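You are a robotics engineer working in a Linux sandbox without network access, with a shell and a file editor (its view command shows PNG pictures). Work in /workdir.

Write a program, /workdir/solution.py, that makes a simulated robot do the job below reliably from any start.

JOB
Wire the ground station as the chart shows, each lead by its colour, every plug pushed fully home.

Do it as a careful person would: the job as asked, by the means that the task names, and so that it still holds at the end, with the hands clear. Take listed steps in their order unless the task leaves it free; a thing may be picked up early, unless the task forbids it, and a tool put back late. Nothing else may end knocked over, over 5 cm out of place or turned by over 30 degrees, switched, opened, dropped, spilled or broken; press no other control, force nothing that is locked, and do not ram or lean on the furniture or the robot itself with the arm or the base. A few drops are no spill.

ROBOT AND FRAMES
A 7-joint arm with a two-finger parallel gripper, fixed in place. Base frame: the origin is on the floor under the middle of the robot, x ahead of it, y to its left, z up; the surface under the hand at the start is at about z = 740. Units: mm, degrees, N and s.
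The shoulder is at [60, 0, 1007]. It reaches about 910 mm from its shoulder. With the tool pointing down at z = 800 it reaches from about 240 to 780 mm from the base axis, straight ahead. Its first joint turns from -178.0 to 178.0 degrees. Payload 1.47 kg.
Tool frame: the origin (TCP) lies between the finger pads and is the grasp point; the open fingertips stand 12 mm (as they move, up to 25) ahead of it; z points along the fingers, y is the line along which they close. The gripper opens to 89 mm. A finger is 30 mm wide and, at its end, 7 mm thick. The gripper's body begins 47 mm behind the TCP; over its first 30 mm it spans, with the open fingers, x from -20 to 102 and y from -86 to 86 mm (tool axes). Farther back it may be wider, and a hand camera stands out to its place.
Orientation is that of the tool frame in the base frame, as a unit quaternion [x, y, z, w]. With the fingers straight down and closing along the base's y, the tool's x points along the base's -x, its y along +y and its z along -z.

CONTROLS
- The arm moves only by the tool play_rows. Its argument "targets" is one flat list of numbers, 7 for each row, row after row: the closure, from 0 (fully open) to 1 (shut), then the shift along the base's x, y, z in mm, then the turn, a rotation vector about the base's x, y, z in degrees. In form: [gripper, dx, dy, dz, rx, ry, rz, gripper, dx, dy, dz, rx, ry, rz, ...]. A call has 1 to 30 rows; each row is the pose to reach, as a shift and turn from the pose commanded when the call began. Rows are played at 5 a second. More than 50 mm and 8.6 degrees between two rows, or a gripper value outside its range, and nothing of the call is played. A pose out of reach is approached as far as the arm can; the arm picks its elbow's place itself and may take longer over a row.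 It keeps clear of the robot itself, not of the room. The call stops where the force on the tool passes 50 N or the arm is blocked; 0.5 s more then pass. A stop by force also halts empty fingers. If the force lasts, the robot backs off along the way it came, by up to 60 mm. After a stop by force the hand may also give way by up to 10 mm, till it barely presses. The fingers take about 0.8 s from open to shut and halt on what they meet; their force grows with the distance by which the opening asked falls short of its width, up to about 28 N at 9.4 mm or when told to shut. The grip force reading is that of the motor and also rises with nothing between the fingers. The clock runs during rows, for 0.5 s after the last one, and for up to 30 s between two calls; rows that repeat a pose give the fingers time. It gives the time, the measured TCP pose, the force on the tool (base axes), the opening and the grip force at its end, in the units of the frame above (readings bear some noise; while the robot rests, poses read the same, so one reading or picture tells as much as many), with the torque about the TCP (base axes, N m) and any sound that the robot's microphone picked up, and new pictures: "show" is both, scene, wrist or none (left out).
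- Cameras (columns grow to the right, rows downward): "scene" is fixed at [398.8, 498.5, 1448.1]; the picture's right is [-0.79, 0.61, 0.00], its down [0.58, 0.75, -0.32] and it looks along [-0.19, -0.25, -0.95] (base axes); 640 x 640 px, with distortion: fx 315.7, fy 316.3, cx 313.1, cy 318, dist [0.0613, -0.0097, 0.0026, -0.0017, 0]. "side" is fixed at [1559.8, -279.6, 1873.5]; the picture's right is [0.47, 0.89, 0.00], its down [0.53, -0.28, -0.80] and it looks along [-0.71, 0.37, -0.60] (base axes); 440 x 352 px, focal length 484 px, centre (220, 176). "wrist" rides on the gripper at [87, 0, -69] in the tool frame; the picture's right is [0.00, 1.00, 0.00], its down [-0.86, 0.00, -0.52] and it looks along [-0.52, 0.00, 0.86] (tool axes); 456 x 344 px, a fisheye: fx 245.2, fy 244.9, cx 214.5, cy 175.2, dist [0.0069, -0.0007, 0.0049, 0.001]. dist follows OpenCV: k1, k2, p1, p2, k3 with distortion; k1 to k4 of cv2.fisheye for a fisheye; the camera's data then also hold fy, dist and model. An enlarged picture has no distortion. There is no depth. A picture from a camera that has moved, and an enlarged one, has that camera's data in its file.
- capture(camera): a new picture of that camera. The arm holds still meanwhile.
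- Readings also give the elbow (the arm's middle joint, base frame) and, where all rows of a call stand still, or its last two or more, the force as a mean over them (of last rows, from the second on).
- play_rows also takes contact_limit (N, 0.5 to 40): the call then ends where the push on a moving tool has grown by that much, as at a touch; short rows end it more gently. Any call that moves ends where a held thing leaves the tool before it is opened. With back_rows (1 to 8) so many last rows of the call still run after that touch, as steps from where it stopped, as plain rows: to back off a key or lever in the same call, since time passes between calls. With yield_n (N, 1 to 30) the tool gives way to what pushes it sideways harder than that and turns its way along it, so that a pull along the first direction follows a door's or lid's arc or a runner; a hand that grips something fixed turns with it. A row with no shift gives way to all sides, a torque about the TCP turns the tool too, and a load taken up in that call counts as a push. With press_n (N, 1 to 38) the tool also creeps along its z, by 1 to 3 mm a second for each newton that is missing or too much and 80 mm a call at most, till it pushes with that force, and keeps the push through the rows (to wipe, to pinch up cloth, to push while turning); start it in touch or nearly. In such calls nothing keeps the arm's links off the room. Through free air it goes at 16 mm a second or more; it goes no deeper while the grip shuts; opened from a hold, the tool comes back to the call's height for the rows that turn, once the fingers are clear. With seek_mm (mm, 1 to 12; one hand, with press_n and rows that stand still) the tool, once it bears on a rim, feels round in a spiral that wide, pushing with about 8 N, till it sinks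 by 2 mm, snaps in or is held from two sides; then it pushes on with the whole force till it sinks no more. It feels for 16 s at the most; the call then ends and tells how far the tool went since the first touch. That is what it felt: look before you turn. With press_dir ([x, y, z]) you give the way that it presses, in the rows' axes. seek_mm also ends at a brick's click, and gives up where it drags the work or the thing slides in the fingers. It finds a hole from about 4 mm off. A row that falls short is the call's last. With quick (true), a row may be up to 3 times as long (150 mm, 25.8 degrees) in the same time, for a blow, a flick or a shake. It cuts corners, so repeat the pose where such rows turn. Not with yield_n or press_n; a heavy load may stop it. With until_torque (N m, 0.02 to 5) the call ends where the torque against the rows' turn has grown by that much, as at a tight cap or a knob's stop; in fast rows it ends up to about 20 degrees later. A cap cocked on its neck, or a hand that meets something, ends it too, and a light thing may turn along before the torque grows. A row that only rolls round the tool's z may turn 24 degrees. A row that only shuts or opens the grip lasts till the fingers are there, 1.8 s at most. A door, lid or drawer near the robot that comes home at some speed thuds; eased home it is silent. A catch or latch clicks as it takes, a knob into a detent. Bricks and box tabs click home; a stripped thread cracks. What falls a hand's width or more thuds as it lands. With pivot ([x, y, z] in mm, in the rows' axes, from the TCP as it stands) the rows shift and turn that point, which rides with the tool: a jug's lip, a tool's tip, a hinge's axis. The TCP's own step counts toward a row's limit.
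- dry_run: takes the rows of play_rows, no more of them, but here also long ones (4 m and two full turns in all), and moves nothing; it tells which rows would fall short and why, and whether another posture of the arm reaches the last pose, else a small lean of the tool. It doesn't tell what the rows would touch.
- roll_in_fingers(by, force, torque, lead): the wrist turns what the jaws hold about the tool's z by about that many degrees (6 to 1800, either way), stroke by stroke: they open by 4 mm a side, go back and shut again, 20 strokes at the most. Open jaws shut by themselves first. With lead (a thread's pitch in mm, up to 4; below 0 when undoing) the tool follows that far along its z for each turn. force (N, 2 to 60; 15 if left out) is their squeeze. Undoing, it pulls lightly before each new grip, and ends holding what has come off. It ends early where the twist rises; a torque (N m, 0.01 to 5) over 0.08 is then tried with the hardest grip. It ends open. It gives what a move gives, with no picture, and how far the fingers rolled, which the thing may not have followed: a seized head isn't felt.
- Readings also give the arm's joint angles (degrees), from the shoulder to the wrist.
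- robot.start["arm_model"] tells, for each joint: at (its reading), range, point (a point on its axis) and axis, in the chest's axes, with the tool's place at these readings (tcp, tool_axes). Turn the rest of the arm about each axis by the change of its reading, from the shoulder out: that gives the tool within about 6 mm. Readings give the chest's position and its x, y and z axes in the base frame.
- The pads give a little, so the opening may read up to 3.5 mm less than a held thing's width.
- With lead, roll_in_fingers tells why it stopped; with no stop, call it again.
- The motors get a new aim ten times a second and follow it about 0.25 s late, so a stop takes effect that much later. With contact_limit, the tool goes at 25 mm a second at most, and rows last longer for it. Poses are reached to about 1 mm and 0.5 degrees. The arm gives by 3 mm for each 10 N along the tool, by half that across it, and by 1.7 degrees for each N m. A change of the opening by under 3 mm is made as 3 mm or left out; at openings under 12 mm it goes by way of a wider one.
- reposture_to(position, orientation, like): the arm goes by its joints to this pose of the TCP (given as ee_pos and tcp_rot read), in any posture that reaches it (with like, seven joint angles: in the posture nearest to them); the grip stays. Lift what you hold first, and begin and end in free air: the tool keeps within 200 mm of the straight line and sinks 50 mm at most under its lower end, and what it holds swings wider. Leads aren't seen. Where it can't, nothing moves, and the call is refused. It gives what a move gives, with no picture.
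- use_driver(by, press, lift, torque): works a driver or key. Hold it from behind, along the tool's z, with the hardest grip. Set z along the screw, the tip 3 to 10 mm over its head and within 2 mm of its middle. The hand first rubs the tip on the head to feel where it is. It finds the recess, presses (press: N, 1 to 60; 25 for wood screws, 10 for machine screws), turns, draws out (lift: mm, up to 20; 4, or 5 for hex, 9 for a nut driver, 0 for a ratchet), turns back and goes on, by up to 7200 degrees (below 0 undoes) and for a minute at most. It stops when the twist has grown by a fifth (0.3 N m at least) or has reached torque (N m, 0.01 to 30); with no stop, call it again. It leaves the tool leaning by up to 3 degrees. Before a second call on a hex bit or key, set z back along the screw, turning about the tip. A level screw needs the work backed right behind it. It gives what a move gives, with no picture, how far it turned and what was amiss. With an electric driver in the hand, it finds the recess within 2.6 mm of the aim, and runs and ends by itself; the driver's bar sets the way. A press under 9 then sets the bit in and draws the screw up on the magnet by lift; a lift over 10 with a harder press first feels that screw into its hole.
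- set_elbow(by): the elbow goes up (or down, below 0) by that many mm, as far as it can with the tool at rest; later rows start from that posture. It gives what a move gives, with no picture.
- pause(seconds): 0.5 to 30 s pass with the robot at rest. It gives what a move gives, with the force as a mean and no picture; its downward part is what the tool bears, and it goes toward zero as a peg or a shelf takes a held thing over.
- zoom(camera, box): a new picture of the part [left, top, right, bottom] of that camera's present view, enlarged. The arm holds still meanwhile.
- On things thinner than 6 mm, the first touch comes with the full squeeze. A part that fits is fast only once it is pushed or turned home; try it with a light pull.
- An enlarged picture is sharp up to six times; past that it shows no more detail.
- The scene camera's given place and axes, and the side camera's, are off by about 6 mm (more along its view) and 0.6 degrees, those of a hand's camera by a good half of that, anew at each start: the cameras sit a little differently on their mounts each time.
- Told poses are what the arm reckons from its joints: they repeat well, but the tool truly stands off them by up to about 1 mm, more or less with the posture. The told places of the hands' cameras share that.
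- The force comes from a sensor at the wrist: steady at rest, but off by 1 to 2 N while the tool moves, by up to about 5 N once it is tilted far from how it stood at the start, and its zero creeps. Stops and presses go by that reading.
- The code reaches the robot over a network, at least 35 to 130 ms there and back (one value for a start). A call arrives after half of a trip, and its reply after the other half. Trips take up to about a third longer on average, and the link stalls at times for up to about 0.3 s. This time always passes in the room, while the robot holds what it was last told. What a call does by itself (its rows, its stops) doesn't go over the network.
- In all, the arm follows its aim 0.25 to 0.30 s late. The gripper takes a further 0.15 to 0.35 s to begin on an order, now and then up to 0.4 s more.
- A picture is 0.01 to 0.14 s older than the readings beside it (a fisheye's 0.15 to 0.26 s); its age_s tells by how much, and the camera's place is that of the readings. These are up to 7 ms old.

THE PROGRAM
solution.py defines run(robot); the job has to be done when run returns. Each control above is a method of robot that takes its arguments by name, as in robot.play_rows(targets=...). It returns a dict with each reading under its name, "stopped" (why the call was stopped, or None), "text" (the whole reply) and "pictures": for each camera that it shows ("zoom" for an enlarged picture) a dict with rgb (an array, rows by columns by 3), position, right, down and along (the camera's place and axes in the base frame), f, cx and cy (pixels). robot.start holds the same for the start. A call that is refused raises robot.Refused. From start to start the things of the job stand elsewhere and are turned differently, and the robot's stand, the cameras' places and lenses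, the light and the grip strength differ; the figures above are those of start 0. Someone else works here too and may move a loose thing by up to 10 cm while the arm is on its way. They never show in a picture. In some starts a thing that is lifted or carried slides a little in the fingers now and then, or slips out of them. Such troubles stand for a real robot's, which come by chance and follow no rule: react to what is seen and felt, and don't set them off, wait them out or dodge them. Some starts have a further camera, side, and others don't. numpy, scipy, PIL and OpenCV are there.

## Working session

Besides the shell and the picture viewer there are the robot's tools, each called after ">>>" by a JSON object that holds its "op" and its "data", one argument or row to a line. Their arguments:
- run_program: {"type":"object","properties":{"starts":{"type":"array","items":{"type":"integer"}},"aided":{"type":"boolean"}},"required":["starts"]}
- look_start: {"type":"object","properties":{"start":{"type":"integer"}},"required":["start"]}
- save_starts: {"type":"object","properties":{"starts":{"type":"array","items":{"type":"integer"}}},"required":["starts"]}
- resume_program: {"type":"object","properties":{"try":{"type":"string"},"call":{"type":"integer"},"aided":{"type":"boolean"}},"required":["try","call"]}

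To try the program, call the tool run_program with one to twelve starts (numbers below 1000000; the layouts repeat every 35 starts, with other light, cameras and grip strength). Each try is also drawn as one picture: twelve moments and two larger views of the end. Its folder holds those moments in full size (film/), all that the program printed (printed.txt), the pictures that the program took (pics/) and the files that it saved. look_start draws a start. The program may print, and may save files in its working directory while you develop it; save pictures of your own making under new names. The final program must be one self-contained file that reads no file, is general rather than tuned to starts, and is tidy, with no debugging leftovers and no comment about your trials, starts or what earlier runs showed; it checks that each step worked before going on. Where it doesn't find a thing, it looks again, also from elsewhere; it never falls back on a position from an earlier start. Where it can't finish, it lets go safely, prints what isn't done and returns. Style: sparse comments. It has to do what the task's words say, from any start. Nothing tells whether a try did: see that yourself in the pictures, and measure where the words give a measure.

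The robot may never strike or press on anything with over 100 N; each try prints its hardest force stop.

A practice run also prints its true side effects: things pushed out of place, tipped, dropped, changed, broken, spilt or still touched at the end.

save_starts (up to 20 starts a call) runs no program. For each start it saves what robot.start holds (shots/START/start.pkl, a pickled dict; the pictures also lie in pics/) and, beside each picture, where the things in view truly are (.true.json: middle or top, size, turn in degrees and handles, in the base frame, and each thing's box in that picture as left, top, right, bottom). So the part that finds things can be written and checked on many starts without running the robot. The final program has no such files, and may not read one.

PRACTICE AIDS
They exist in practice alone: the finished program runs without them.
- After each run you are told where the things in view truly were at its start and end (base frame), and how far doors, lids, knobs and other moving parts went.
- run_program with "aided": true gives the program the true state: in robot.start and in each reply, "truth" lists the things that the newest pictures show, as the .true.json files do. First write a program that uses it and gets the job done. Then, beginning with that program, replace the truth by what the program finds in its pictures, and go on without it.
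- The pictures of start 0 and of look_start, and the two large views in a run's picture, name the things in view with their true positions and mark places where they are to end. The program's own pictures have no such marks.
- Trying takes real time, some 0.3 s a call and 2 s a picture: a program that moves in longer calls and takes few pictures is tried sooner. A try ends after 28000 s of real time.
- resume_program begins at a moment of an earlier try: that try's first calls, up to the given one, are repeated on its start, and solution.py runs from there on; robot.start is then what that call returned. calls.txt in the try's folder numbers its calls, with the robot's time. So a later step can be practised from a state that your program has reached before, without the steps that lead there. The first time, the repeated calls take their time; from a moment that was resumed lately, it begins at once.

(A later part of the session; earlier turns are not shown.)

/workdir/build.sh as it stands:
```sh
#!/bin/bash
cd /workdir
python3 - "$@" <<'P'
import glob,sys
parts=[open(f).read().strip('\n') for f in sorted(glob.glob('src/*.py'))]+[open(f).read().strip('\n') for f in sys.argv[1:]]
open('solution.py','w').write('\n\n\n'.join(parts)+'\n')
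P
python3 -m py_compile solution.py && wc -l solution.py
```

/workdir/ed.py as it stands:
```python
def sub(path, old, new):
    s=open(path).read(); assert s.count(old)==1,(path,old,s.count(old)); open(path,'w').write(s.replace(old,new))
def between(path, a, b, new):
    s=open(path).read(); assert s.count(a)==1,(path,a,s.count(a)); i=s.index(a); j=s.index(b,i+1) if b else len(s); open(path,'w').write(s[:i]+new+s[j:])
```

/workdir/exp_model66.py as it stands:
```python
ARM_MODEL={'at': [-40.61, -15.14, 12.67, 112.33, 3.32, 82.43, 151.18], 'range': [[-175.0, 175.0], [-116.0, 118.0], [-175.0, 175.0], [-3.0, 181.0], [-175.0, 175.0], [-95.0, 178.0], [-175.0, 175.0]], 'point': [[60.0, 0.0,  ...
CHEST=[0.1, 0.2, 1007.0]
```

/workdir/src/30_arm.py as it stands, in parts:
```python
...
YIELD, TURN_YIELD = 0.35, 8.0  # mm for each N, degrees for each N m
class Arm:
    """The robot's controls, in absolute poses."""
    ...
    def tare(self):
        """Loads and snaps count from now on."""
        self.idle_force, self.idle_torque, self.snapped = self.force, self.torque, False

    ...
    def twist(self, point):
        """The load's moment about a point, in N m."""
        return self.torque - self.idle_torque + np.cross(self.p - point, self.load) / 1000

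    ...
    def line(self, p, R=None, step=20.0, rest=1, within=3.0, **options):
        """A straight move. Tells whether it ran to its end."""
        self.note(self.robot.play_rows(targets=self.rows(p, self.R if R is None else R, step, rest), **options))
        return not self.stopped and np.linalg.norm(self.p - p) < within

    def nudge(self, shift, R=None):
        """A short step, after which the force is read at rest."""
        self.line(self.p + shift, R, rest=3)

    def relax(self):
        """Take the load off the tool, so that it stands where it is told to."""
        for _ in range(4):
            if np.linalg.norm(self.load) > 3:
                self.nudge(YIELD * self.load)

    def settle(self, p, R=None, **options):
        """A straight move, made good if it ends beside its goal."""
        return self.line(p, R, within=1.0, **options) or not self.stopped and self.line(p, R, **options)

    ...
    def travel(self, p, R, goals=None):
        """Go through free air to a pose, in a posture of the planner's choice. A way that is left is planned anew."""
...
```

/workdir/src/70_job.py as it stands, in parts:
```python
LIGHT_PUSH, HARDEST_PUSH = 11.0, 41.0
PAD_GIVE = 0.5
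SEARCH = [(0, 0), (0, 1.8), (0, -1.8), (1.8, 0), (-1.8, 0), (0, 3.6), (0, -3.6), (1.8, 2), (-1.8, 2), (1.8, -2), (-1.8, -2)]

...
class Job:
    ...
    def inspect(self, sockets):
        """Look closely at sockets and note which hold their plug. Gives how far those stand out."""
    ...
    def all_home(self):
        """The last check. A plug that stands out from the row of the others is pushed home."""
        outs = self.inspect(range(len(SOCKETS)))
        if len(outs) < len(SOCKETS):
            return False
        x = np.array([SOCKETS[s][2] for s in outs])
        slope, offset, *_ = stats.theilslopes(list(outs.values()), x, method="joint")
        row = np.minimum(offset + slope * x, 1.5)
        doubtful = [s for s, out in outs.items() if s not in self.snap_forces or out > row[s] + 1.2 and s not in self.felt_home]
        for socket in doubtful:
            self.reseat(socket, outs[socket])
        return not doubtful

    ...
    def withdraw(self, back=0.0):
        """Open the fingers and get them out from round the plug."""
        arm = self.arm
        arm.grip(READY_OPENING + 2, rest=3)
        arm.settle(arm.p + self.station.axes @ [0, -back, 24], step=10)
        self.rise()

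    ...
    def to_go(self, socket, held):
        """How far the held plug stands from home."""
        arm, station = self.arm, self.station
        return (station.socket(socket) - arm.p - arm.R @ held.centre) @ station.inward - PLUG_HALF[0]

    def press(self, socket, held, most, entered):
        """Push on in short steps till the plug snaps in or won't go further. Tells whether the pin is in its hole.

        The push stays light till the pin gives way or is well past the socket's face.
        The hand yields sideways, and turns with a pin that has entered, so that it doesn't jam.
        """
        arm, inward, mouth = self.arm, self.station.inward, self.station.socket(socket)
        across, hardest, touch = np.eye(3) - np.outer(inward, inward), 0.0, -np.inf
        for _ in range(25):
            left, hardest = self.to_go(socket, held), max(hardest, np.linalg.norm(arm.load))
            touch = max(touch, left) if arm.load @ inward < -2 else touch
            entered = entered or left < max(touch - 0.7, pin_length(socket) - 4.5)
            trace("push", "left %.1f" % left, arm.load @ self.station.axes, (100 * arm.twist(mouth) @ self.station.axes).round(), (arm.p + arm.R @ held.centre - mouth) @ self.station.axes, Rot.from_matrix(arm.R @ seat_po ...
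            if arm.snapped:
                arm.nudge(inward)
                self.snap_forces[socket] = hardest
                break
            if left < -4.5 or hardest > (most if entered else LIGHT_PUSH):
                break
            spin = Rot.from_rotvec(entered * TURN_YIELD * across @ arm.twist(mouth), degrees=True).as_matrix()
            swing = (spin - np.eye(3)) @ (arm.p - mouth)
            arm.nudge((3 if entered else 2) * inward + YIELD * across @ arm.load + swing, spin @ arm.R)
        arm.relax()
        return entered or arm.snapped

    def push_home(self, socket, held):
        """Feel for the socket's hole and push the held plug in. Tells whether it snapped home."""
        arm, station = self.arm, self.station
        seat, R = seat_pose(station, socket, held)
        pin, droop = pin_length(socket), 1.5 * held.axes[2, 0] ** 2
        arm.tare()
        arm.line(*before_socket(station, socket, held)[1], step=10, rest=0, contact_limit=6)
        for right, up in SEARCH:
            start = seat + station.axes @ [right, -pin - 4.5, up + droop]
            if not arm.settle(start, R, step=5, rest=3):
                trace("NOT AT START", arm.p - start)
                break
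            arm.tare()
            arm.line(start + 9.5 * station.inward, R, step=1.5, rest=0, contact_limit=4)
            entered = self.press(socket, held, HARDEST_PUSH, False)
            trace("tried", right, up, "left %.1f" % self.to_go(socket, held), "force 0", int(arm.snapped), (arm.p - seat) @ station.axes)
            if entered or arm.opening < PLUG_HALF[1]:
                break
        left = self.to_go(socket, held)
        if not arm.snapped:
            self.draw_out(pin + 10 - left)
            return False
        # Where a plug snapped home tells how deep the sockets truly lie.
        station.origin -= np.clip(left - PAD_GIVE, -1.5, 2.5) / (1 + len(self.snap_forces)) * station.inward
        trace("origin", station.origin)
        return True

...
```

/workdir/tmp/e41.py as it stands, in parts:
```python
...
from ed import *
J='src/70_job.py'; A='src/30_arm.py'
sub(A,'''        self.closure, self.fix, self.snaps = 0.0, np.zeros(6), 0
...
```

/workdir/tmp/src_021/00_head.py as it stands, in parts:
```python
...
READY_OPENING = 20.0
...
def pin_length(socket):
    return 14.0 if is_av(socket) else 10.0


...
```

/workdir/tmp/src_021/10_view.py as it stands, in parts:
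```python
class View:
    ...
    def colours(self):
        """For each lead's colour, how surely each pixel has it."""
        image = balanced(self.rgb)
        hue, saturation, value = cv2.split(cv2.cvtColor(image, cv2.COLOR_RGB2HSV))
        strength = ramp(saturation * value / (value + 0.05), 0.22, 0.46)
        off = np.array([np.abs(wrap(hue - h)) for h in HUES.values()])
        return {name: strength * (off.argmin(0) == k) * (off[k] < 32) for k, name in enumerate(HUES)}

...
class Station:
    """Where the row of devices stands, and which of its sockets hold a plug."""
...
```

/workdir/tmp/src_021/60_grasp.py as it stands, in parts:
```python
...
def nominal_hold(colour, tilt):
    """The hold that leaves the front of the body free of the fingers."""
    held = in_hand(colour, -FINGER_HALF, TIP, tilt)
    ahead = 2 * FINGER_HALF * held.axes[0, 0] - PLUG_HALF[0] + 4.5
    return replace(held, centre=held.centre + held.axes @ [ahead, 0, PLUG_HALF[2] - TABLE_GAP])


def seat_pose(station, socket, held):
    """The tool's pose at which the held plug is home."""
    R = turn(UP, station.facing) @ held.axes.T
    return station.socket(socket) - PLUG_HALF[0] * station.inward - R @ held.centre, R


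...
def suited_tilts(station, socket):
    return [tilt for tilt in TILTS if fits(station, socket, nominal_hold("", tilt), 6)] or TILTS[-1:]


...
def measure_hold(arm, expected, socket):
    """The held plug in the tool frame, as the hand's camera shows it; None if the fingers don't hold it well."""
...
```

```bash
cd /workdir && awk '/=== next orange 4/{c++} c==4' runs/029_start11/trace.txt | awk '/inspect/{exit} {print}' | tail -38 | cut -c1-170; echo;  awk '/=== next red 0/{c++} c==1' runs/029_start69/trace.txt | awk '/survey/{exit} {print}' | grep "push\|hold\|tried" | cut -c1-150; echo; awk '/=== next orange 8/{c++} c==2' runs/029_start66/trace.txt | awk '/survey/{exit} {print}' | grep "push\|hold\|tried" | cut -c1-150
```

```text
. opening 13.3
   #608 969s rows [ 191.4 -171.    74.7] [0.0, 0.4, -0.2] 13.0 [  55   19   -9  124   53   53 -131]  
   #609 pic
. hold [-0.5  2.5 -2.2] [ 0.   0.1 -0.  -0.1] raw [-0.2 -0.2 -1.  -1.6]
   #611 971s rows [ 191.1 -170.4  110.6] [-0.2, 0.3, -0.3] 13.0 [  55   15   -9  124   50   56 -126]  
   #612 975s rows [ 119.4 -122.1  110.4] [0.0, 0.3, -0.2] 13.0 [  64    7    0  136   73   29 -113]  
   #613 980s rows [ 47.9 -71.4 110. ] [-0.1, 0.3, -0.1] 13.0 [  76   13   10  129  111    1 -116]  
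   #614 981s rows [ 48.5 -71.3  95.3] [0.0, 0.3, 0.1] 13.0 [  79   15    6  127  121    2 -125]  
   #615 pic
. hold [-0.5  2.4 -2.9] [ 0.   0.1  0.  -0.2] raw [-0.2 -0.2 -0.9 -1.6]
   #616 983s rows [ 47.7 -52.3  65.7] [-0.2, 0.3, -0.3] 13.0 [  85   22   -2  122  132    6 -137]  
   #617 985s rows [ 48.  -46.6  60.7] [0.1, 0.42, -0.15] 13.0 [  85   23   -1  121  130    5 -135]  
   #618 987s rows [ 48.2 -40.7  61.5] [-1.1, -1.3, 1.6] 13.3 [  84   24    0  120  129    5 -134] stopped in row 7: touch 
. push left 8.7 [-1.2 -1.7  1.8] [ 3. -4. -4.] [  0.1 -23.7   1.4] [-0.2 -0.   0.4]
   #619 989s rows [ 47.9 -40.2  61.6] [-1.21, -3.55, 1.83] 13.3 [  84   24    0  119  129    5 -134]  
. push left 8.2 [-1.3 -4.   2. ] [ 1. -3. -2.] [ -0.  -23.2   1.5] [-0.2 -0.1  0. ]
   #620 990s rows [ 47.9 -39.4  61.5] [-1.19, -5.14, 1.34] 13.3 [  84   24    0  119  129    4 -133]  
. push left 7.5 [-1.3 -5.6  1.5] [ 1. -3. -2.] [ -0.  -22.5   1.3] [-0.4  0.1 -0.2]
   #621 992s rows [ 47.7 -37.9  61.4] [-0.35, -7.71, 2.15] 13.3 [  84   24    0  119  129    4 -133]  
. push left 5.9 [-0.4 -8.1  2.3] [ 2. -1. -2.] [ -0.2 -20.9   1.2] [-0.3  0.1 -0.4]
   #622 993s rows [ 47.7 -37.4  61.5] [-1.07, -11.9, 3.19] 13.3 [  84   24    1  118  128    4 -132]  
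. push left 5.5 [ -1.2 -12.3   3.3] [ 1. -1. -1.] [ -0.2 -20.5   1.2] [-0.6  0.1 -0.3]
   #623 994s rows [ 47.4 -36.7  61.8] [-1.58, -15.51, 3.41] 13.3 [  84   25    1  118  128    3 -132]  
. push left 4.9 [ -1.7 -15.9   3.6] [ 4. -1. -0.] [ -0.4 -19.9   1.5] [-0.7 -0.1 -0.5]
   #624 996s rows [ 47.2 -33.3  61.7] [-0.7, -15.45, 1.89] 13.3 [  84   25    1  118  128    3 -131]  snap
. push left 1.5 [ -0.8 -15.9   2. ] [ 4. -1.  1.] [ -0.5 -16.5   1.4] [-0.8 -0.1 -0.7]
   #625 998s rows [ 47.2 -33.3  61.7] [-0.61, -14.81, 1.61] 13.3 [  84   25    1  118  128    3 -131]  
   #626 999s rows [ 47.2 -33.4  61.5] [0.99, -3.9, -4.11] 13.3 [  85   25    0  118  128    3 -132]  
   #627 1000s rows [ 47.2 -33.4  61.4] [1.33, -2.42, -4.0] 13.3 [  85   25    0  118  129    4 -132]  
   #628 1002s rows [ 47.3 -33.6  61.2] [1.19, -2.18, -2.71] 13.3 [  86   25   -1  118  130    4 -133]  
   #629 1003s rows [ 47.3 -33.5  61.2] [1.28, -2.27, -2.8] 13.3 [  86   25   -1  118  130    4 -133]  
. tried 0 0 left 1.4 force 0 1 [-0.7 -1.4  1.1]
. origin [109.9 589.2 740. ]
   #630 1005s rows [ 46.3 -32.2  62.4] [0.2, -0.27, -0.58] 22.0 [  86   25   -2  118  131    5 -134]  
   #631 1007s rows [ 46.4 -40.5  86.7] [-0.1, 0.4, 0.0] 22.0 [  83   20    2  121  125    3 -129]  
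   #632 1014s rows [ 47.1 -40.4 249.9] [-0.3, 0.3, 0.0] 22.0 [ 76  -3   5 134  31  10 -36]  
   #633 1016s rp [ -85.2 -113.4  146. ] [ 79   6  12 125  11  47 -82] dq 1   
   #635 pic

. hold [-0.2 -0.3 -0.3] [-0.2  0.1 -0.1  0.1] raw [-0.4 -0.  -0.1 -0. ]
. hold [-0.3 -0.6 -0.8] [-0.4  0.1  0.   0.1] raw [-0.7 -0.1 -0.1 -0.1]
. push left 7.2 [ 0.6 -3.6  0.4] [-6.  3.  2.] [ -0.8 -22.2  -0.3] [-0.1 -0.1 -0.2]
. push left 6.2 [ 0.6 -6.2  1.6] [-6. -0. -1.] [ -0.5 -21.2  -0.6] [-0.1 -0.1 -0.2]
. push left 4.9 [ -0.3 -10.1   3.7] [-6.  1.  1.] [ -0.3 -19.9  -0.3] [-0.6  0.   0.4]
. push left 4.3 [  0.7 -13.7   3.5] [-7.  2.  2.] [ -0.4 -19.3   0.2] [-1.6 -0.2  0.4]
. push left 3.6 [  0.3 -17.3   3.7] [-7. -2. -2.] [ -0.5 -18.6   0.5] [-2.5  0.4  0.4]
. push left 3.3 [  0.2 -21.9   4.1] [-1.  2.  4.] [ -0.6 -18.3   1. ] [-3.5  0.2  0.1]
. push left 2.6 [  0.7 -25.6   4.4] [3. 3. 3.] [ -0.5 -17.6   1. ] [-3.9  0.1  0.6]
. push left 0.6 [  0.6 -27.8   4. ] [5. 0. 2.] [ -0.7 -15.6   0.8] [-3.8 -0.   0.6]
. push left 0.6 [ -0.3 -30.8   4.3] [10.  3. -8.] [ -0.7 -15.6   0.8] [-3.8  0.   1.1]
. push left -0.7 [  0.5 -33.2   2.7] [ 8.  2. -3.] [ -0.8 -14.3   0.5] [-3.3 -0.1  0.3]
. tried 0 0 left -0.9 force 0 1 [-0.5  1.4  0.2]

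. hold [-0.4 -0.   1.9] [-0.1  0.1 -0.1  0.1] raw [-0.5 -0.2 -0.6 -0.4]
. hold [-0.3  0.1  2. ] [-0.1  0.1 -0.1  0. ] raw [-0.5 -0.2 -0.6 -0.4]
. push left 8.9 [0.  0.5 0. ] [ 1. -2. -2.] [ -0.4 -23.9   1. ] [-0.  -0.   0.2]
. push left 9.0 [-0.3 -2.   0.3] [ 1. -1.  0.] [ -0.4 -24.    1. ] [-0.3  0.1  0.2]
. push left 8.0 [-2.1 -5.1  0.9] [-0. -4. -4.] [ -0.4 -23.    1.1] [-0.3  0.2  0.4]
. push left 7.0 [-1.8 -7.6  1.3] [ 1. -3. -2.] [ -0.3 -22.    1.3] [-0.4  0.1  0.1]
. push left 6.1 [ -2.7 -10.6   2.1] [1. 1. 4.] [ -0.5 -21.1   1.3] [-0.4 -0.1 -0.4]
. push left 5.7 [ -3.5 -13.9   1.8] [-4.  1.  2.] [ -0.4 -20.7   1.2] [-0.8  0.2 -0.1]
. push left 5.0 [ -2.9 -15.8   0.5] [-0. -0.  3.] [ -0.3 -20.    1.3] [-1.4 -0.2 -0.1]
. push left 4.4 [ -4.3 -19.8   1.1] [-2. -4. -0.] [ -0.4 -19.4   1.7] [-1.5 -0.1 -0.1]
. push left 4.1 [ -4.4 -23.7   1.5] [ 3. -3. -0.] [ -0.5 -19.1   1.7] [-1.8 -0.1 -0.4]
. push left 3.8 [ -3.6 -26.    1.7] [ 3. -2.  2.] [ -0.6 -18.8   1.7] [-1.9 -0.1 -0.6]
. push left 0.2 [  1.4 -22.7  -1.4] [10.  2. 15.] [ -0.5 -15.2   1.1] [-1.3 -0.4 -0.6]
. tried 0 0 left 0.3 force 0 1 [-0.6 -0.1  1.2]
```

```bash
cd /workdir && head -c 700 shots/66/pics/000_scene.true.json; echo; cat > exp4.py <<'E'
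def trace(*a): pass
def keep(*a, **k): pass
def run(robot):
    np.set_printoptions(precision=1, suppress=True, linewidth=200)
    start = dict(robot.start)
    start["pictures"] = robot.capture(camera="wrist")["pictures"]
    start["arm_model"] = ARM_MODEL; start["chest position"] = CHEST
    class Fake:
        def __getattr__(s, n): return getattr(robot, n)
    fake = Fake(); fake.start = start
    arm = Arm(fake); arm.closure = 1.0
    arm.fix = np.array([-2.239, 3.758, 2.068, 0.207, 0.205, 0.254])
    st = arm.planner.station = Station(440.6, -310.63, 0.007); st.filled = {0, 1, 5}
    axes = st.axes
    expected = nominal_hold("purple", 47); socket = 9; pin = 14
    job = Job(arm, st, {"purple": [7, 9]})
    def truth():
        t = robot.capture(camera="wrist")["truth"]
        return [(x.get("middle"), x.get("turn")) for x in t if "purple plug" in str(x.get("name")) and x["middle"][1] < -600]
    arm.line(arm.p - 15 * st.inward)
    for trial in range(7):
        held = measure_hold(arm, expected, socket)
        if not held: print("lost"); return
        seat, R = seat_pose(st, socket, held)
        begin = seat + axes @ [0, -pin - 4.5, 0.3]
        arm.settle(begin, R, step=5, rest=3)
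        arm.tare()
        arm.line(begin + 9.5 * st.inward, R, step=1.5, rest=0, contact_limit=4)
        job.press(socket, held, 35, False)
        out = ["%s left %.1f" % (arm.snapped, job.to_go(socket, held)), truth()]
        for k in range(12):
            f = arm.load @ axes
            if f[1] < -26: break
            arm.nudge(axes @ [0.3 * f[0], 4, 0.3 * f[2]])
        out += ["%.0f N left %.1f" % (f[1], job.to_go(socket, held)), truth()]
        arm.relax()
        out += [truth()]
        print(*out, flush=True)
        for k in range(14):
            f = arm.load @ axes
            if (seat - arm.p) @ axes[:, 1] > pin + 2: break
            arm.nudge(axes @ [0.3 * f[0], -4, 0.3 * f[2]])
        arm.settle(seat + axes @ [0, -pin - 20, 6], R)
E
./build.sh exp_model66.py exp4.py
```

```text
{"time_s": 0.0, "things": [{"name": "red lead", "centre": [293.0, -265.0, 743.0], "corners": [[269.0, -47.0, 746.0], [269.0, -47.0, 746.0], [314.0, -484.0, 746.0], [314.0, -484.0, 746.0]], "top_z": 747.0, "box": [165, 393, 325, 410]}, {"name": "red plug", "centre": [266.0, -24.0, 746.0], "size": [13.0, 13.0, 50.0], "yaw": 6.0, "tilt": 90, "foot_top_z": [740.0, 753.0], "box": [147, 391, 166, 398]}, {"name": "red plug", "centre": [316.0, -507.0, 746.0], "size": [13.0, 13.0, 50.0], "yaw": -174.0, "tilt": 90, "foot_top_z": [740.0, 753.0], "box": [325, 404, 343, 411]}, {"name": "yellow lead", "centre": [259.0, -480.0, 743.0], "corners": [[277.0, -261.0, 747.0], [250.0, -700.0, 746.0], [250.0, -70
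1856 solution.py
```

>>> {"op": "resume_program", "data": {
  "try": "022_start66",
  "call": 232,
  "aided": true
}}

```text
start 66: the program crashed; ended at 372 s after 19 calls; force stops 0; side effects: gs purple lead b is still touched; picture: runs/030_start66/film.png
truly, at the start (base frame, mm): red lead middle [293.0, -265.0, 743.0]; red plug middle [266.0, -24.0, 746.0], turned 6.0 degrees; red plug middle [316.0, -507.0, 746.0], turned -174.0 degrees; yellow lead middle [259.0, -480.0, 743.0]; yellow plug middle [281.0, -236.0, 747.0], turned -10.0 degrees; yellow plug middle [249.0, -725.0, 746.0], turned 177.0 degrees; blue lead middle [276.0, -369.0, 743.0]; blue plug middle [257.0, -127.0, 746.0], turned 4.0 degrees; blue plug middle [294.0, -611.0, 746.0], turned -176.0 degrees; orange lead middle [411.0, -508.0, 743.0]; orange plug middle [408.0, -265.0, 746.0], turned 0.0 degrees; orange plug middle [415.0, -751.0, 746.0], turned -179.0 degrees; purple lead middle [397.0, -321.0, 743.0]; purple plug middle [405.0, -76.0, 746.0], turned -2.0 degrees; purple plug middle [391.0, -566.0, 746.0], turned 178.0 degrees
truly, at the end (base frame, mm): red lead middle [304.0, -276.0, 751.0]; red plug middle [423.0, -130.0, 781.0], turned -90.0 degrees; red plug middle [316.0, -505.0, 746.0], turned -170.0 degrees; yellow lead middle [290.0, -342.0, 752.0]; yellow plug middle [427.0, -180.0, 780.0], turned -90.0 degrees; yellow plug middle [244.0, -577.0, 746.0], turned 176.0 degrees; blue lead middle [276.0, -369.0, 743.0]; blue plug middle [257.0, -127.0, 746.0], turned 4.0 degrees; blue plug middle [294.0, -611.0, 746.0], turned -176.0 degrees; orange lead middle [411.0, -508.0, 743.0]; orange plug middle [408.0, -265.0, 746.0], turned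 0.0 degrees; orange plug middle [415.0, -751.0, 746.0], turned -179.0 degrees; purple lead middle [335.0, -486.0, 755.0]; purple plug middle [372.0, -253.0, 746.0], turned -16.0 degrees; purple plug middle [427.0, -662.0, 780.0], turned -90.0 degrees
Traceback (most recent call last):
  File "solution.py", line 1843, in run
    out = ["%s left %.1f" % (arm.snapped, job.to_go(socket, held)), truth()]
                                                                    ~~~~~^^
  File "solution.py", line 1832, in truth
    return [(x.get("middle"), x.get("turn")) for x in t if "purple plug" in str(x.get("name")) and x["middle"][1] < -600]
                                                                                                   ~^^^^^^^^^^
KeyError: 'middle'
```

```bash
cd /workdir && python3 - <<'E'
from ed import *
sub('exp4.py','''[(x.get("middle"), x.get("turn")) for x in t if "purple plug" in str(x.get("name")) and x["middle"][1] < -600]''','''[x["centre"] for x in t if " plug" in x["name"] and x["centre"][0] > 400 and x["centre"][2] > 770 and abs(x["centre"][1] - arm.p[1]) < 25]''')
sub('exp4.py','for trial in range(7):','for trial in range(6):')
sub('exp4.py','''        print(*out, flush=True)
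''','''        print(*out, flush=True)
        if trial == 5: break
''')
open('exp4.py','a').write('''    job.withdraw(8)
    st.filled.add(9)
    job.colours.update({0: "red", 1: "yellow", 5: "yellow"})
    print(job.inspect([0, 1, 5, 9]))
    socket = 0
    held = nominal_hold("red", suited_tilts(st, socket)[0])
    seat, R = seat_pose(st, socket, held)
    grip = seat - 1.5 * st.inward
    arm.grip(READY_OPENING + 2)
    arm.travel(grip + st.axes @ [0, -25, 60], R)
    arm.line(grip + st.axes @ [0, -7, 22], R, contact_limit=5)
    arm.line(grip, R, step=4, rest=3, contact_limit=5)
    print(truth())
    arm.tare(); arm.grip(0, rest=6)
    for k in range(12):
        f = arm.load @ axes
        print(f, "left %.1f" % job.to_go(socket, held), arm.snapped, truth())
        if f[1] < -28: break
        arm.nudge(axes @ [0.3 * f[0], 3, 0.3 * f[2]])
    arm.relax(); job.withdraw(8)
    print(job.inspect([0]))
''')
E
./build.sh exp_model66.py exp4.py
```

```text
1878 solution.py
```

>>> {"op": "resume_program", "data": {
  "try": "022_start66",
  "call": 232,
  "aided": true
}}

```text
start 66: the program ran to its end; ended at 685 s after 253 calls; force stops 0; side effects: none; picture: runs/031_start66/film.png
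truly, at the start (base frame, mm): red lead middle [293.0, -265.0, 743.0]; red plug middle [266.0, -24.0, 746.0], turned 6.0 degrees; red plug middle [316.0, -507.0, 746.0], turned -174.0 degrees; yellow lead middle [259.0, -480.0, 743.0]; yellow plug middle [281.0, -236.0, 747.0], turned -10.0 degrees; yellow plug middle [249.0, -725.0, 746.0], turned 177.0 degrees; blue lead middle [276.0, -369.0, 743.0]; blue plug middle [257.0, -127.0, 746.0], turned 4.0 degrees; blue plug middle [294.0, -611.0, 746.0], turned -176.0 degrees; orange lead middle [411.0, -508.0, 743.0]; orange plug middle [408.0, -265.0, 746.0], turned 0.0 degrees; orange plug middle [415.0, -751.0, 746.0], turned -179.0 degrees; purple lead middle [397.0, -321.0, 743.0]; purple plug middle [405.0, -76.0, 746.0], turned -2.0 degrees; purple plug middle [391.0, -566.0, 746.0], turned 178.0 degrees
truly, at the end (base frame, mm): red lead middle [304.0, -277.0, 750.0]; red plug middle [425.0, -130.0, 780.0], turned -90.0 degrees; red plug middle [317.0, -506.0, 746.0], turned -168.0 degrees; yellow lead middle [290.0, -342.0, 752.0]; yellow plug middle [427.0, -180.0, 780.0], turned -90.0 degrees; yellow plug middle [244.0, -577.0, 746.0], turned 176.0 degrees; blue lead middle [276.0, -369.0, 743.0]; blue plug middle [257.0, -127.0, 746.0], turned 4.0 degrees; blue plug middle [294.0, -611.0, 746.0], turned -176.0 degrees; orange lead middle [411.0, -508.0, 743.0]; orange plug middle [408.0, -265.0, 746.0], turned 0.0 degrees; orange plug middle [415.0, -751.0, 746.0], turned -179.0 degrees; purple lead middle [332.0, -489.0, 753.0]; purple plug middle [371.0, -257.0, 746.0], turned -20.0 degrees; purple plug middle [427.0, -662.0, 780.0], turned -90.0 degrees
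True left 0.3 [[427.0, -662.0, 780.0]] -27 N left 0.2 [[427.0, -662.0, 781.0]] [[427.0, -662.0, 780.0]]
True left 0.4 [[427.0, -662.0, 779.0]] -28 N left 0.1 [[427.0, -662.0, 780.0]] [[427.0, -662.0, 780.0]]
True left 0.3 [[427.0, -662.0, 779.0]] -28 N left 0.1 [[427.0, -662.0, 780.0]] [[427.0, -662.0, 780.0]]
True left 0.7 [[426.0, -662.0, 779.0]] -27 N left 0.2 [[427.0, -662.0, 780.0]] [[427.0, -662.0, 780.0]]
True left 0.1 [[427.0, -662.0, 780.0]] -32 N left -0.3 [[427.0, -662.0, 780.0]] [[427.0, -662.0, 780.0]]
True left 0.4 [[427.0, -662.0, 779.0]] -27 N left -0.1 [[427.0, -662.0, 780.0]] [[427.0, -662.0, 780.0]]
{0: np.float64(1.99999999999946), 1: np.float64(0.49999999999943867), 9: np.float64(-5.684341886080801e-13)}
[[423.0, -130.0, 780.0]]
[0.1 0.  0. ] left 1.3 False [[423.0, -130.0, 780.0]]
[-1.6 -6.5  4.3] left 1.4 False [[423.0, -130.0, 780.0]]
[-0.6 -9.7  4.1] left 0.3 True [[424.0, -130.0, 780.0]]
[ -0.4 -13.3   3.9] left -0.3 True [[425.0, -130.0, 780.0]]
[ -1.7 -18.4   5.1] left -0.4 True [[425.0, -130.0, 780.0]]
[ -0.6 -22.6   4.2] left -0.3 True [[425.0, -130.0, 780.0]]
[  0.2 -27.9   6. ] left -0.4 True [[425.0, -130.0, 780.0]]
[ -0.7 -32.6   5.6] left -0.5 True [[425.0, -130.0, 780.0]]
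{0: np.float64(0.1999999999994344)}
```

```bash
cd /workdir && cat > tmp/e42.py <<'E'
import sys; sys.path.insert(0,'/workdir')
from ed import *
J='src/70_job.py'
between(J,'    def press(self','    def push_home',
'''    def creep(self, socket, entered):
        """A short push. The hand yields sideways, and turns with a pin that has entered, so that it doesn't jam."""
        arm, inward, mouth = self.arm, self.station.inward, self.station.socket(socket)
        across = np.eye(3) - np.outer(inward, inward)
        spin = Rot.from_rotvec(entered * TURN_YIELD * across @ arm.twist(mouth), degrees=True).as_matrix()
        swing = (spin - np.eye(3)) @ (arm.p - mouth)
        arm.nudge((3 if entered else 2) * inward + YIELD * across @ arm.load + swing, spin @ arm.R)

    def press(self, socket, held, most, entered):
        """Push till the plug snaps in, then firmly against its stop. Tells whether the pin is in its hole.

        The push stays light till the pin gives way or is well past the socket's face.
        """
        arm, inward, hardest, touch = self.arm, self.station.inward, 0.0, -np.inf
        for _ in range(25):
            left, hardest = self.to_go(socket, held), max(hardest, np.linalg.norm(arm.load))
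            touch = max(touch, left) if arm.load @ inward < -2 else touch
            entered = entered or arm.snapped or left < max(touch - 0.7, pin_length(socket) - 4.5)
            trace("push", "left %.1f" % left, arm.load @ self.station.axes, (100 * arm.twist(self.station.socket(socket)) @ self.station.axes).round(), (arm.p + arm.R @ held.centre - self.station.socket(socket)) @ self.station.axes, Rot.from_matrix(arm.R @ seat_pose(self.station, socket, held)[1].T).as_rotvec(degrees=True) @ self.station.axes)
            if arm.snapped or left < -4.5 or hardest > (most if entered else LIGHT_PUSH):
                break
            self.creep(socket, entered)
        if arm.snapped:
            self.snap_forces[socket] = hardest
            for _ in range(6):
                if -arm.load @ inward < np.clip(hardest + 5, 18, 29) and self.to_go(socket, held) > left - 2.5:
                    self.creep(socket, True)
                    trace("firm", "left %.1f" % self.to_go(socket, held), arm.load @ self.station.axes)
        arm.relax()
        return entered

''')
sub(J,'PAD_GIVE = 0.5\n','')
sub(J,'np.clip(left - PAD_GIVE, -1.5, 2.5)','np.clip(left, -1, 2.5)')
sub(J,'out > row[s] + 1.2 and','out > row[s] + 1 and')
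E
python3 tmp/e42.py && ./build.sh debug.py
```

```text
1871 solution.py
```

>>> {"op": "run_program", "data": {
  "starts": [11,69,35,38,42,43]
}}

```text
start 11: the program ran to its end; ended at 1011 s after 644 calls; force stops 0; side effects: none; picture: runs/032_start11/film.png
truly, at the start (base frame, mm): red lead middle [83.0, 383.0, 743.0]; red plug middle [-160.0, 387.0, 746.0], turned 89.0 degrees; red plug middle [326.0, 379.0, 746.0], turned -91.0 degrees; yellow lead middle [238.0, 425.0, 743.0]; yellow plug middle [-6.0, 406.0, 746.0], turned 94.0 degrees; yellow plug middle [482.0, 444.0, 746.0], turned -86.0 degrees; blue lead middle [96.0, 449.0, 743.0]; blue plug middle [-147.0, 453.0, 746.0], turned 89.0 degrees; blue plug middle [338.0, 445.0, 746.0], turned -91.0 degrees; orange lead middle [229.0, 474.0, 743.0]; orange plug middle [-13.0, 472.0, 746.0], turned 91.0 degrees; orange plug middle [472.0, 476.0, 746.0], turned -90.0 degrees; purple lead middle [174.0, 550.0, 743.0]; purple plug middle [-71.0, 544.0, 746.0], turned 92.0 degrees; purple plug middle [419.0, 557.0, 746.0], turned -88.0 degrees
truly, at the end (base frame, mm): red lead middle [49.0, 463.0, 757.0]; red plug middle [-70.0, 575.0, 780.0], turned 0.0 degrees; red plug middle [110.0, 575.0, 780.0], turned 1.0 degrees; yellow lead middle [116.0, 464.0, 757.0]; yellow plug middle [-20.0, 577.0, 780.0], turned 0.0 degrees; yellow plug middle [234.0, 577.0, 780.0], turned 0.0 degrees; blue lead middle [154.0, 462.0, 756.0]; blue plug middle [62.0, 575.0, 780.0], turned 0.0 degrees; blue plug middle [282.0, 575.0, 780.0], turned 0.0 degrees; orange lead middle [266.0, 471.0, 757.0]; orange plug middle [157.0, 575.0, 780.0], turned -1.0 degrees; orange plug middle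 [412.0, 575.0, 780.0], turned -1.0 degrees; purple lead middle [336.0, 491.0, 760.0]; purple plug middle [330.0, 577.0, 780.0], turned -1.0 degrees; purple plug middle [462.0, 577.0, 780.0], turned 0.0 degrees
All leads are plugged in as the chart shows.

start 69: the program ran to its end; ended at 967 s after 657 calls; force stops 0; side effects: none; picture: runs/032_start69/film.png
truly, at the start (base frame, mm): red lead middle [167.0, 378.0, 743.0]; red plug middle [-75.0, 388.0, 746.0], turned 88.0 degrees; red plug middle [410.0, 369.0, 746.0], turned -92.0 degrees; yellow lead middle [473.0, 539.0, 743.0]; yellow plug middle [229.0, 549.0, 746.0], turned 88.0 degrees; yellow plug middle [717.0, 530.0, 746.0], turned -88.0 degrees; blue lead middle [350.0, 507.0, 744.0]; blue plug middle [118.0, 442.0, 746.0], turned 94.0 degrees; blue plug middle [581.0, 581.0, 746.0], turned -78.0 degrees; orange lead middle [377.0, 455.0, 744.0]; orange plug middle [144.0, 505.0, 746.0], turned 72.0 degrees; orange plug middle [614.0, 474.0, 746.0], turned -79.0 degrees; purple lead middle [174.0, 571.0, 743.0]; purple plug middle [-70.0, 597.0, 746.0], turned 82.0 degrees; purple plug middle [418.0, 569.0, 746.0], turned -84.0 degrees
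truly, at the end (base frame, mm): red lead middle [123.0, 453.0, 758.0]; red plug middle [30.0, 575.0, 780.0], turned 0.0 degrees; red plug middle [210.0, 575.0, 780.0], turned 0.0 degrees; yellow lead middle [230.0, 485.0, 760.0]; yellow plug middle [80.0, 577.0, 780.0], turned 0.0 degrees; yellow plug middle [334.0, 577.0, 780.0], turned 0.0 degrees; blue lead middle [304.0, 482.0, 761.0]; blue plug middle [162.0, 575.0, 780.0], turned 1.0 degrees; blue plug middle [382.0, 575.0, 780.0], turned 1.0 degrees; orange lead middle [383.0, 475.0, 758.0]; orange plug middle [258.0, 575.0, 780.0], turned 2.0 degrees; orange plug middle [512.0, 575.0, 780.0], turned -1.0 degrees; purple lead middle [422.0, 498.0, 767.0]; purple plug middle [429.0, 577.0, 780.0], turned -1.0 degrees; purple plug middle [562.0, 577.0, 780.0], turned 0.0 degrees
All leads are plugged in as the chart shows.

start 35: the program ran to its end; ended at 1050 s after 688 calls; force stops 0; side effects: none; picture: runs/032_start35/film.png
truly, at the start (base frame, mm): red lead middle [265.0, 430.0, 743.0]; red plug middle [23.0, 415.0, 746.0], turned 94.0 degrees; red plug middle [507.0, 450.0, 747.0], turned -83.0 degrees; yellow lead middle [339.0, 290.0, 743.0]; yellow plug middle [94.0, 307.0, 746.0], turned 86.0 degrees; yellow plug middle [583.0, 273.0, 746.0], turned -94.0 degrees; blue lead middle [259.0, 346.0, 743.0]; blue plug middle [17.0, 338.0, 746.0], turned 92.0 degrees; blue plug middle [502.0, 354.0, 746.0], turned -88.0 degrees; orange lead middle [493.0, 418.0, 743.0]; orange plug middle [250.0, 415.0, 746.0], turned 93.0 degrees; orange plug middle [735.0, 412.0, 746.0], turned -92.0 degrees; purple lead middle [359.0, 443.0, 743.0]; purple plug middle [114.0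, 450.0, 746.0], turned 89.0 degrees; purple plug middle [603.0, 438.0, 746.0], turned -85.0 degrees
truly, at the end (base frame, mm): red lead middle [252.0, 390.0, 757.0]; red plug middle [130.0, 475.0, 780.0], turned 0.0 degrees; red plug middle [310.0, 475.0, 780.0], turned -1.0 degrees; yellow lead middle [285.0, 369.0, 758.0]; yellow plug middle [180.0, 477.0, 780.0], turned 0.0 degrees; yellow plug middle [434.0, 477.0, 780.0], turned 0.0 degrees; blue lead middle [374.0, 358.0, 758.0]; blue plug middle [262.0, 475.0, 780.0], turned 0.0 degrees; blue plug middle [482.0, 475.0, 780.0], turned 0.0 degrees; orange lead middle [482.0, 376.0, 755.0]; orange plug middle [358.0, 475.0, 780.0], turned -1.0 degrees; orange plug middle [612.0, 475.0, 780.0], turned 1.0 degrees; purple lead middle [546.0, 368.0, 760.0]; purple plug middle [530.0, 477.0, 780.0], turned 0.0 degrees; purple plug middle [662.0, 477.0, 780.0], turned 0.0 degrees
All leads are plugged in as the chart shows.

start 38: the program ran to its end; ended at 948 s after 626 calls; force stops 0; side effects: none; picture: runs/032_start38/film.png
truly, at the start (base frame, mm): red lead middle [167.0, 333.0, 743.0]; red plug middle [-75.0, 332.0, 746.0], turned 91.0 degrees; red plug middle [410.0, 335.0, 746.0], turned -90.0 degrees; yellow lead middle [342.0, 512.0, 743.0]; yellow plug middle [98.0, 500.0, 746.0], turned 98.0 degrees; yellow plug middle [587.0, 524.0, 746.0], turned -87.0 degrees; blue lead middle [73.0, 510.0, 744.0]; blue plug middle [-166.0, 545.0, 746.0], turned 82.0 degrees; blue plug middle [310.0, 462.0, 746.0], turned -95.0 degrees; orange lead middle [243.0, 434.0, 743.0]; orange plug middle [1.0, 429.0, 746.0], turned 91.0 degrees; orange plug middle [486.0, 438.0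, 746.0], turned -89.0 degrees; purple lead middle [99.0, 461.0, 743.0]; purple plug middle [-143.0, 430.0, 746.0], turned 100.0 degrees; purple plug middle [334.0, 521.0, 746.0], turned -69.0 degrees
truly, at the end (base frame, mm): red lead middle [55.0, 419.0, 757.0]; red plug middle [-70.0, 525.0, 780.0], turned 0.0 degrees; red plug middle [110.0, 525.0, 780.0], turned 1.0 degrees; yellow lead middle [144.0, 458.0, 763.0]; yellow plug middle [-20.0, 527.0, 780.0], turned 0.0 degrees; yellow plug middle [234.0, 527.0, 780.0], turned 0.0 degrees; blue lead middle [132.0, 429.0, 757.0]; blue plug middle [62.0, 525.0, 780.0], turned 0.0 degrees; blue plug middle [282.0, 525.0, 780.0], turned -1.0 degrees; orange lead middle [271.0, 418.0, 755.0]; orange plug middle [158.0, 525.0, 780.0], turned 0.0 degrees; orange plug middle [412.0, 525.0, 780.0], turned 0.0 degrees; purple lead middle [326.0, 461.0, 762.0]; purple plug middle [330.0, 527.0, 780.0], turned -1.0 degrees; purple plug middle [462.0, 527.0, 780.0], turned 0.0 degrees
All leads are plugged in as the chart shows.

start 42: the program ran to its end; ended at 1106 s after 690 calls; force stops 0; side effects: none; picture: runs/032_start42/film.png
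truly, at the start (base frame, mm): red lead middle [145.0, 411.0, 743.0]; red plug middle [-98.0, 406.0, 746.0], turned 91.0 degrees; red plug middle [387.0, 415.0, 746.0], turned -89.0 degrees; yellow lead middle [408.0, 365.0, 743.0]; yellow plug middle [163.0, 361.0, 746.0], turned 91.0 degrees; yellow plug middle [653.0, 370.0, 746.0], turned -89.0 degrees; blue lead middle [164.0, 485.0, 743.0]; blue plug middle [-79.0, 491.0, 746.0], turned 89.0 degrees; blue plug middle [406.0, 480.0, 746.0], turned -91.0 degrees; orange lead middle [368.0, 434.0, 743.0]; orange plug middle [125.0, 445.0, 746.0], turned 87.0 degrees; orange plug middle [610.0, 423.0, 746.0], turned -93.0 degrees; purple lead middle [238.0, 510.0, 743.0]; purple plug middle [-7.0, 515.0, 746.0], turned 89.0 degrees; purple plug middle [483.0, 505.0, 746.0], turned -91.0 degrees
truly, at the end (base frame, mm): red lead middle [117.0, 403.0, 758.0]; red plug middle [30.0, 525.0, 780.0], turned 0.0 degrees; red plug middle [210.0, 525.0, 780.0], turned 1.0 degrees; yellow lead middle [201.0, 414.0, 756.0]; yellow plug middle [80.0, 527.0, 780.0], turned 1.0 degrees; yellow plug middle [334.0, 527.0, 780.0], turned 0.0 degrees; blue lead middle [235.0, 433.0, 755.0]; blue plug middle [162.0, 525.0, 780.0], turned -1.0 degrees; blue plug middle [382.0, 525.0, 780.0], turned 0.0 degrees; orange lead middle [387.0, 412.0, 757.0]; orange plug middle [258.0, 525.0, 779.0], turned 0.0 degrees; orange plug middle [512.0, 525.0, 780.0], turned 0.0 degrees; purple lead middle [423.0, 467.0, 765.0]; purple plug middle [430.0, 527.0, 780.0], turned -1.0 degrees; purple plug middle [562.0, 527.0, 780.0], turned 0.0 degrees
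All leads are plugged in as the chart shows.

start 43: the program ran to its end; ended at 1165 s after 747 calls; force stops 0; side effects: none; picture: runs/032_start43/film.png
truly, at the start (base frame, mm): red lead middle [239.0, 303.0, 743.0]; red plug middle [-3.0, 318.0, 746.0], turned 86.0 degrees; red plug middle [482.0, 292.0, 746.0], turned -93.0 degrees; yellow lead middle [392.0, 308.0, 743.0]; yellow plug middle [147.0, 318.0, 746.0], turned 87.0 degrees; yellow plug middle [636.0, 298.0, 746.0], turned -92.0 degrees; blue lead middle [342.0, 438.0, 743.0]; blue plug middle [99.0, 451.0, 746.0], turned 87.0 degrees; blue plug middle [584.0, 425.0, 746.0], turned -93.0 degrees; orange lead middle [324.0, 365.0, 743.0]; orange plug middle [83.0, 389.0, 747.0], turned 81.0 degrees; orange plug middle [565.0, 366.0, 746.0], turned -92.0 degrees; purple lead middle [234.0, 388.0, 743.0]; purple plug middle [-8.0, 360.0, 746.0], turned 92.0 degrees; purple plug middle [478.0, 398.0, 746.0], turned -88.0 degrees
truly, at the end (base frame, mm): red lead middle [118.0, 353.0, 759.0]; red plug middle [30.0, 475.0, 780.0], turned 0.0 degrees; red plug middle [210.0, 475.0, 780.0], turned 0.0 degrees; yellow lead middle [243.0, 379.0, 766.0]; yellow plug middle [80.0, 477.0, 780.0], turned 1.0 degrees; yellow plug middle [334.0, 477.0, 780.0], turned 0.0 degrees; blue lead middle [278.0, 358.0, 755.0]; blue plug middle [162.0, 475.0, 780.0], turned 0.0 degrees; blue plug middle [382.0, 475.0, 780.0], turned 0.0 degrees; orange lead middle [393.0, 364.0, 758.0]; orange plug middle [258.0, 475.0, 780.0], turned 0.0 degrees; orange plug middle [512.0, 475.0, 780.0], turned 0.0 degrees; purple lead middle [450.0, 368.0, 760.0]; purple plug middle [430.0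, 477.0, 780.0], turned -1.0 degrees; purple plug middle [562.0, 477.0, 780.0], turned 0.0 degrees
All leads are plugged in as the chart shows.
```

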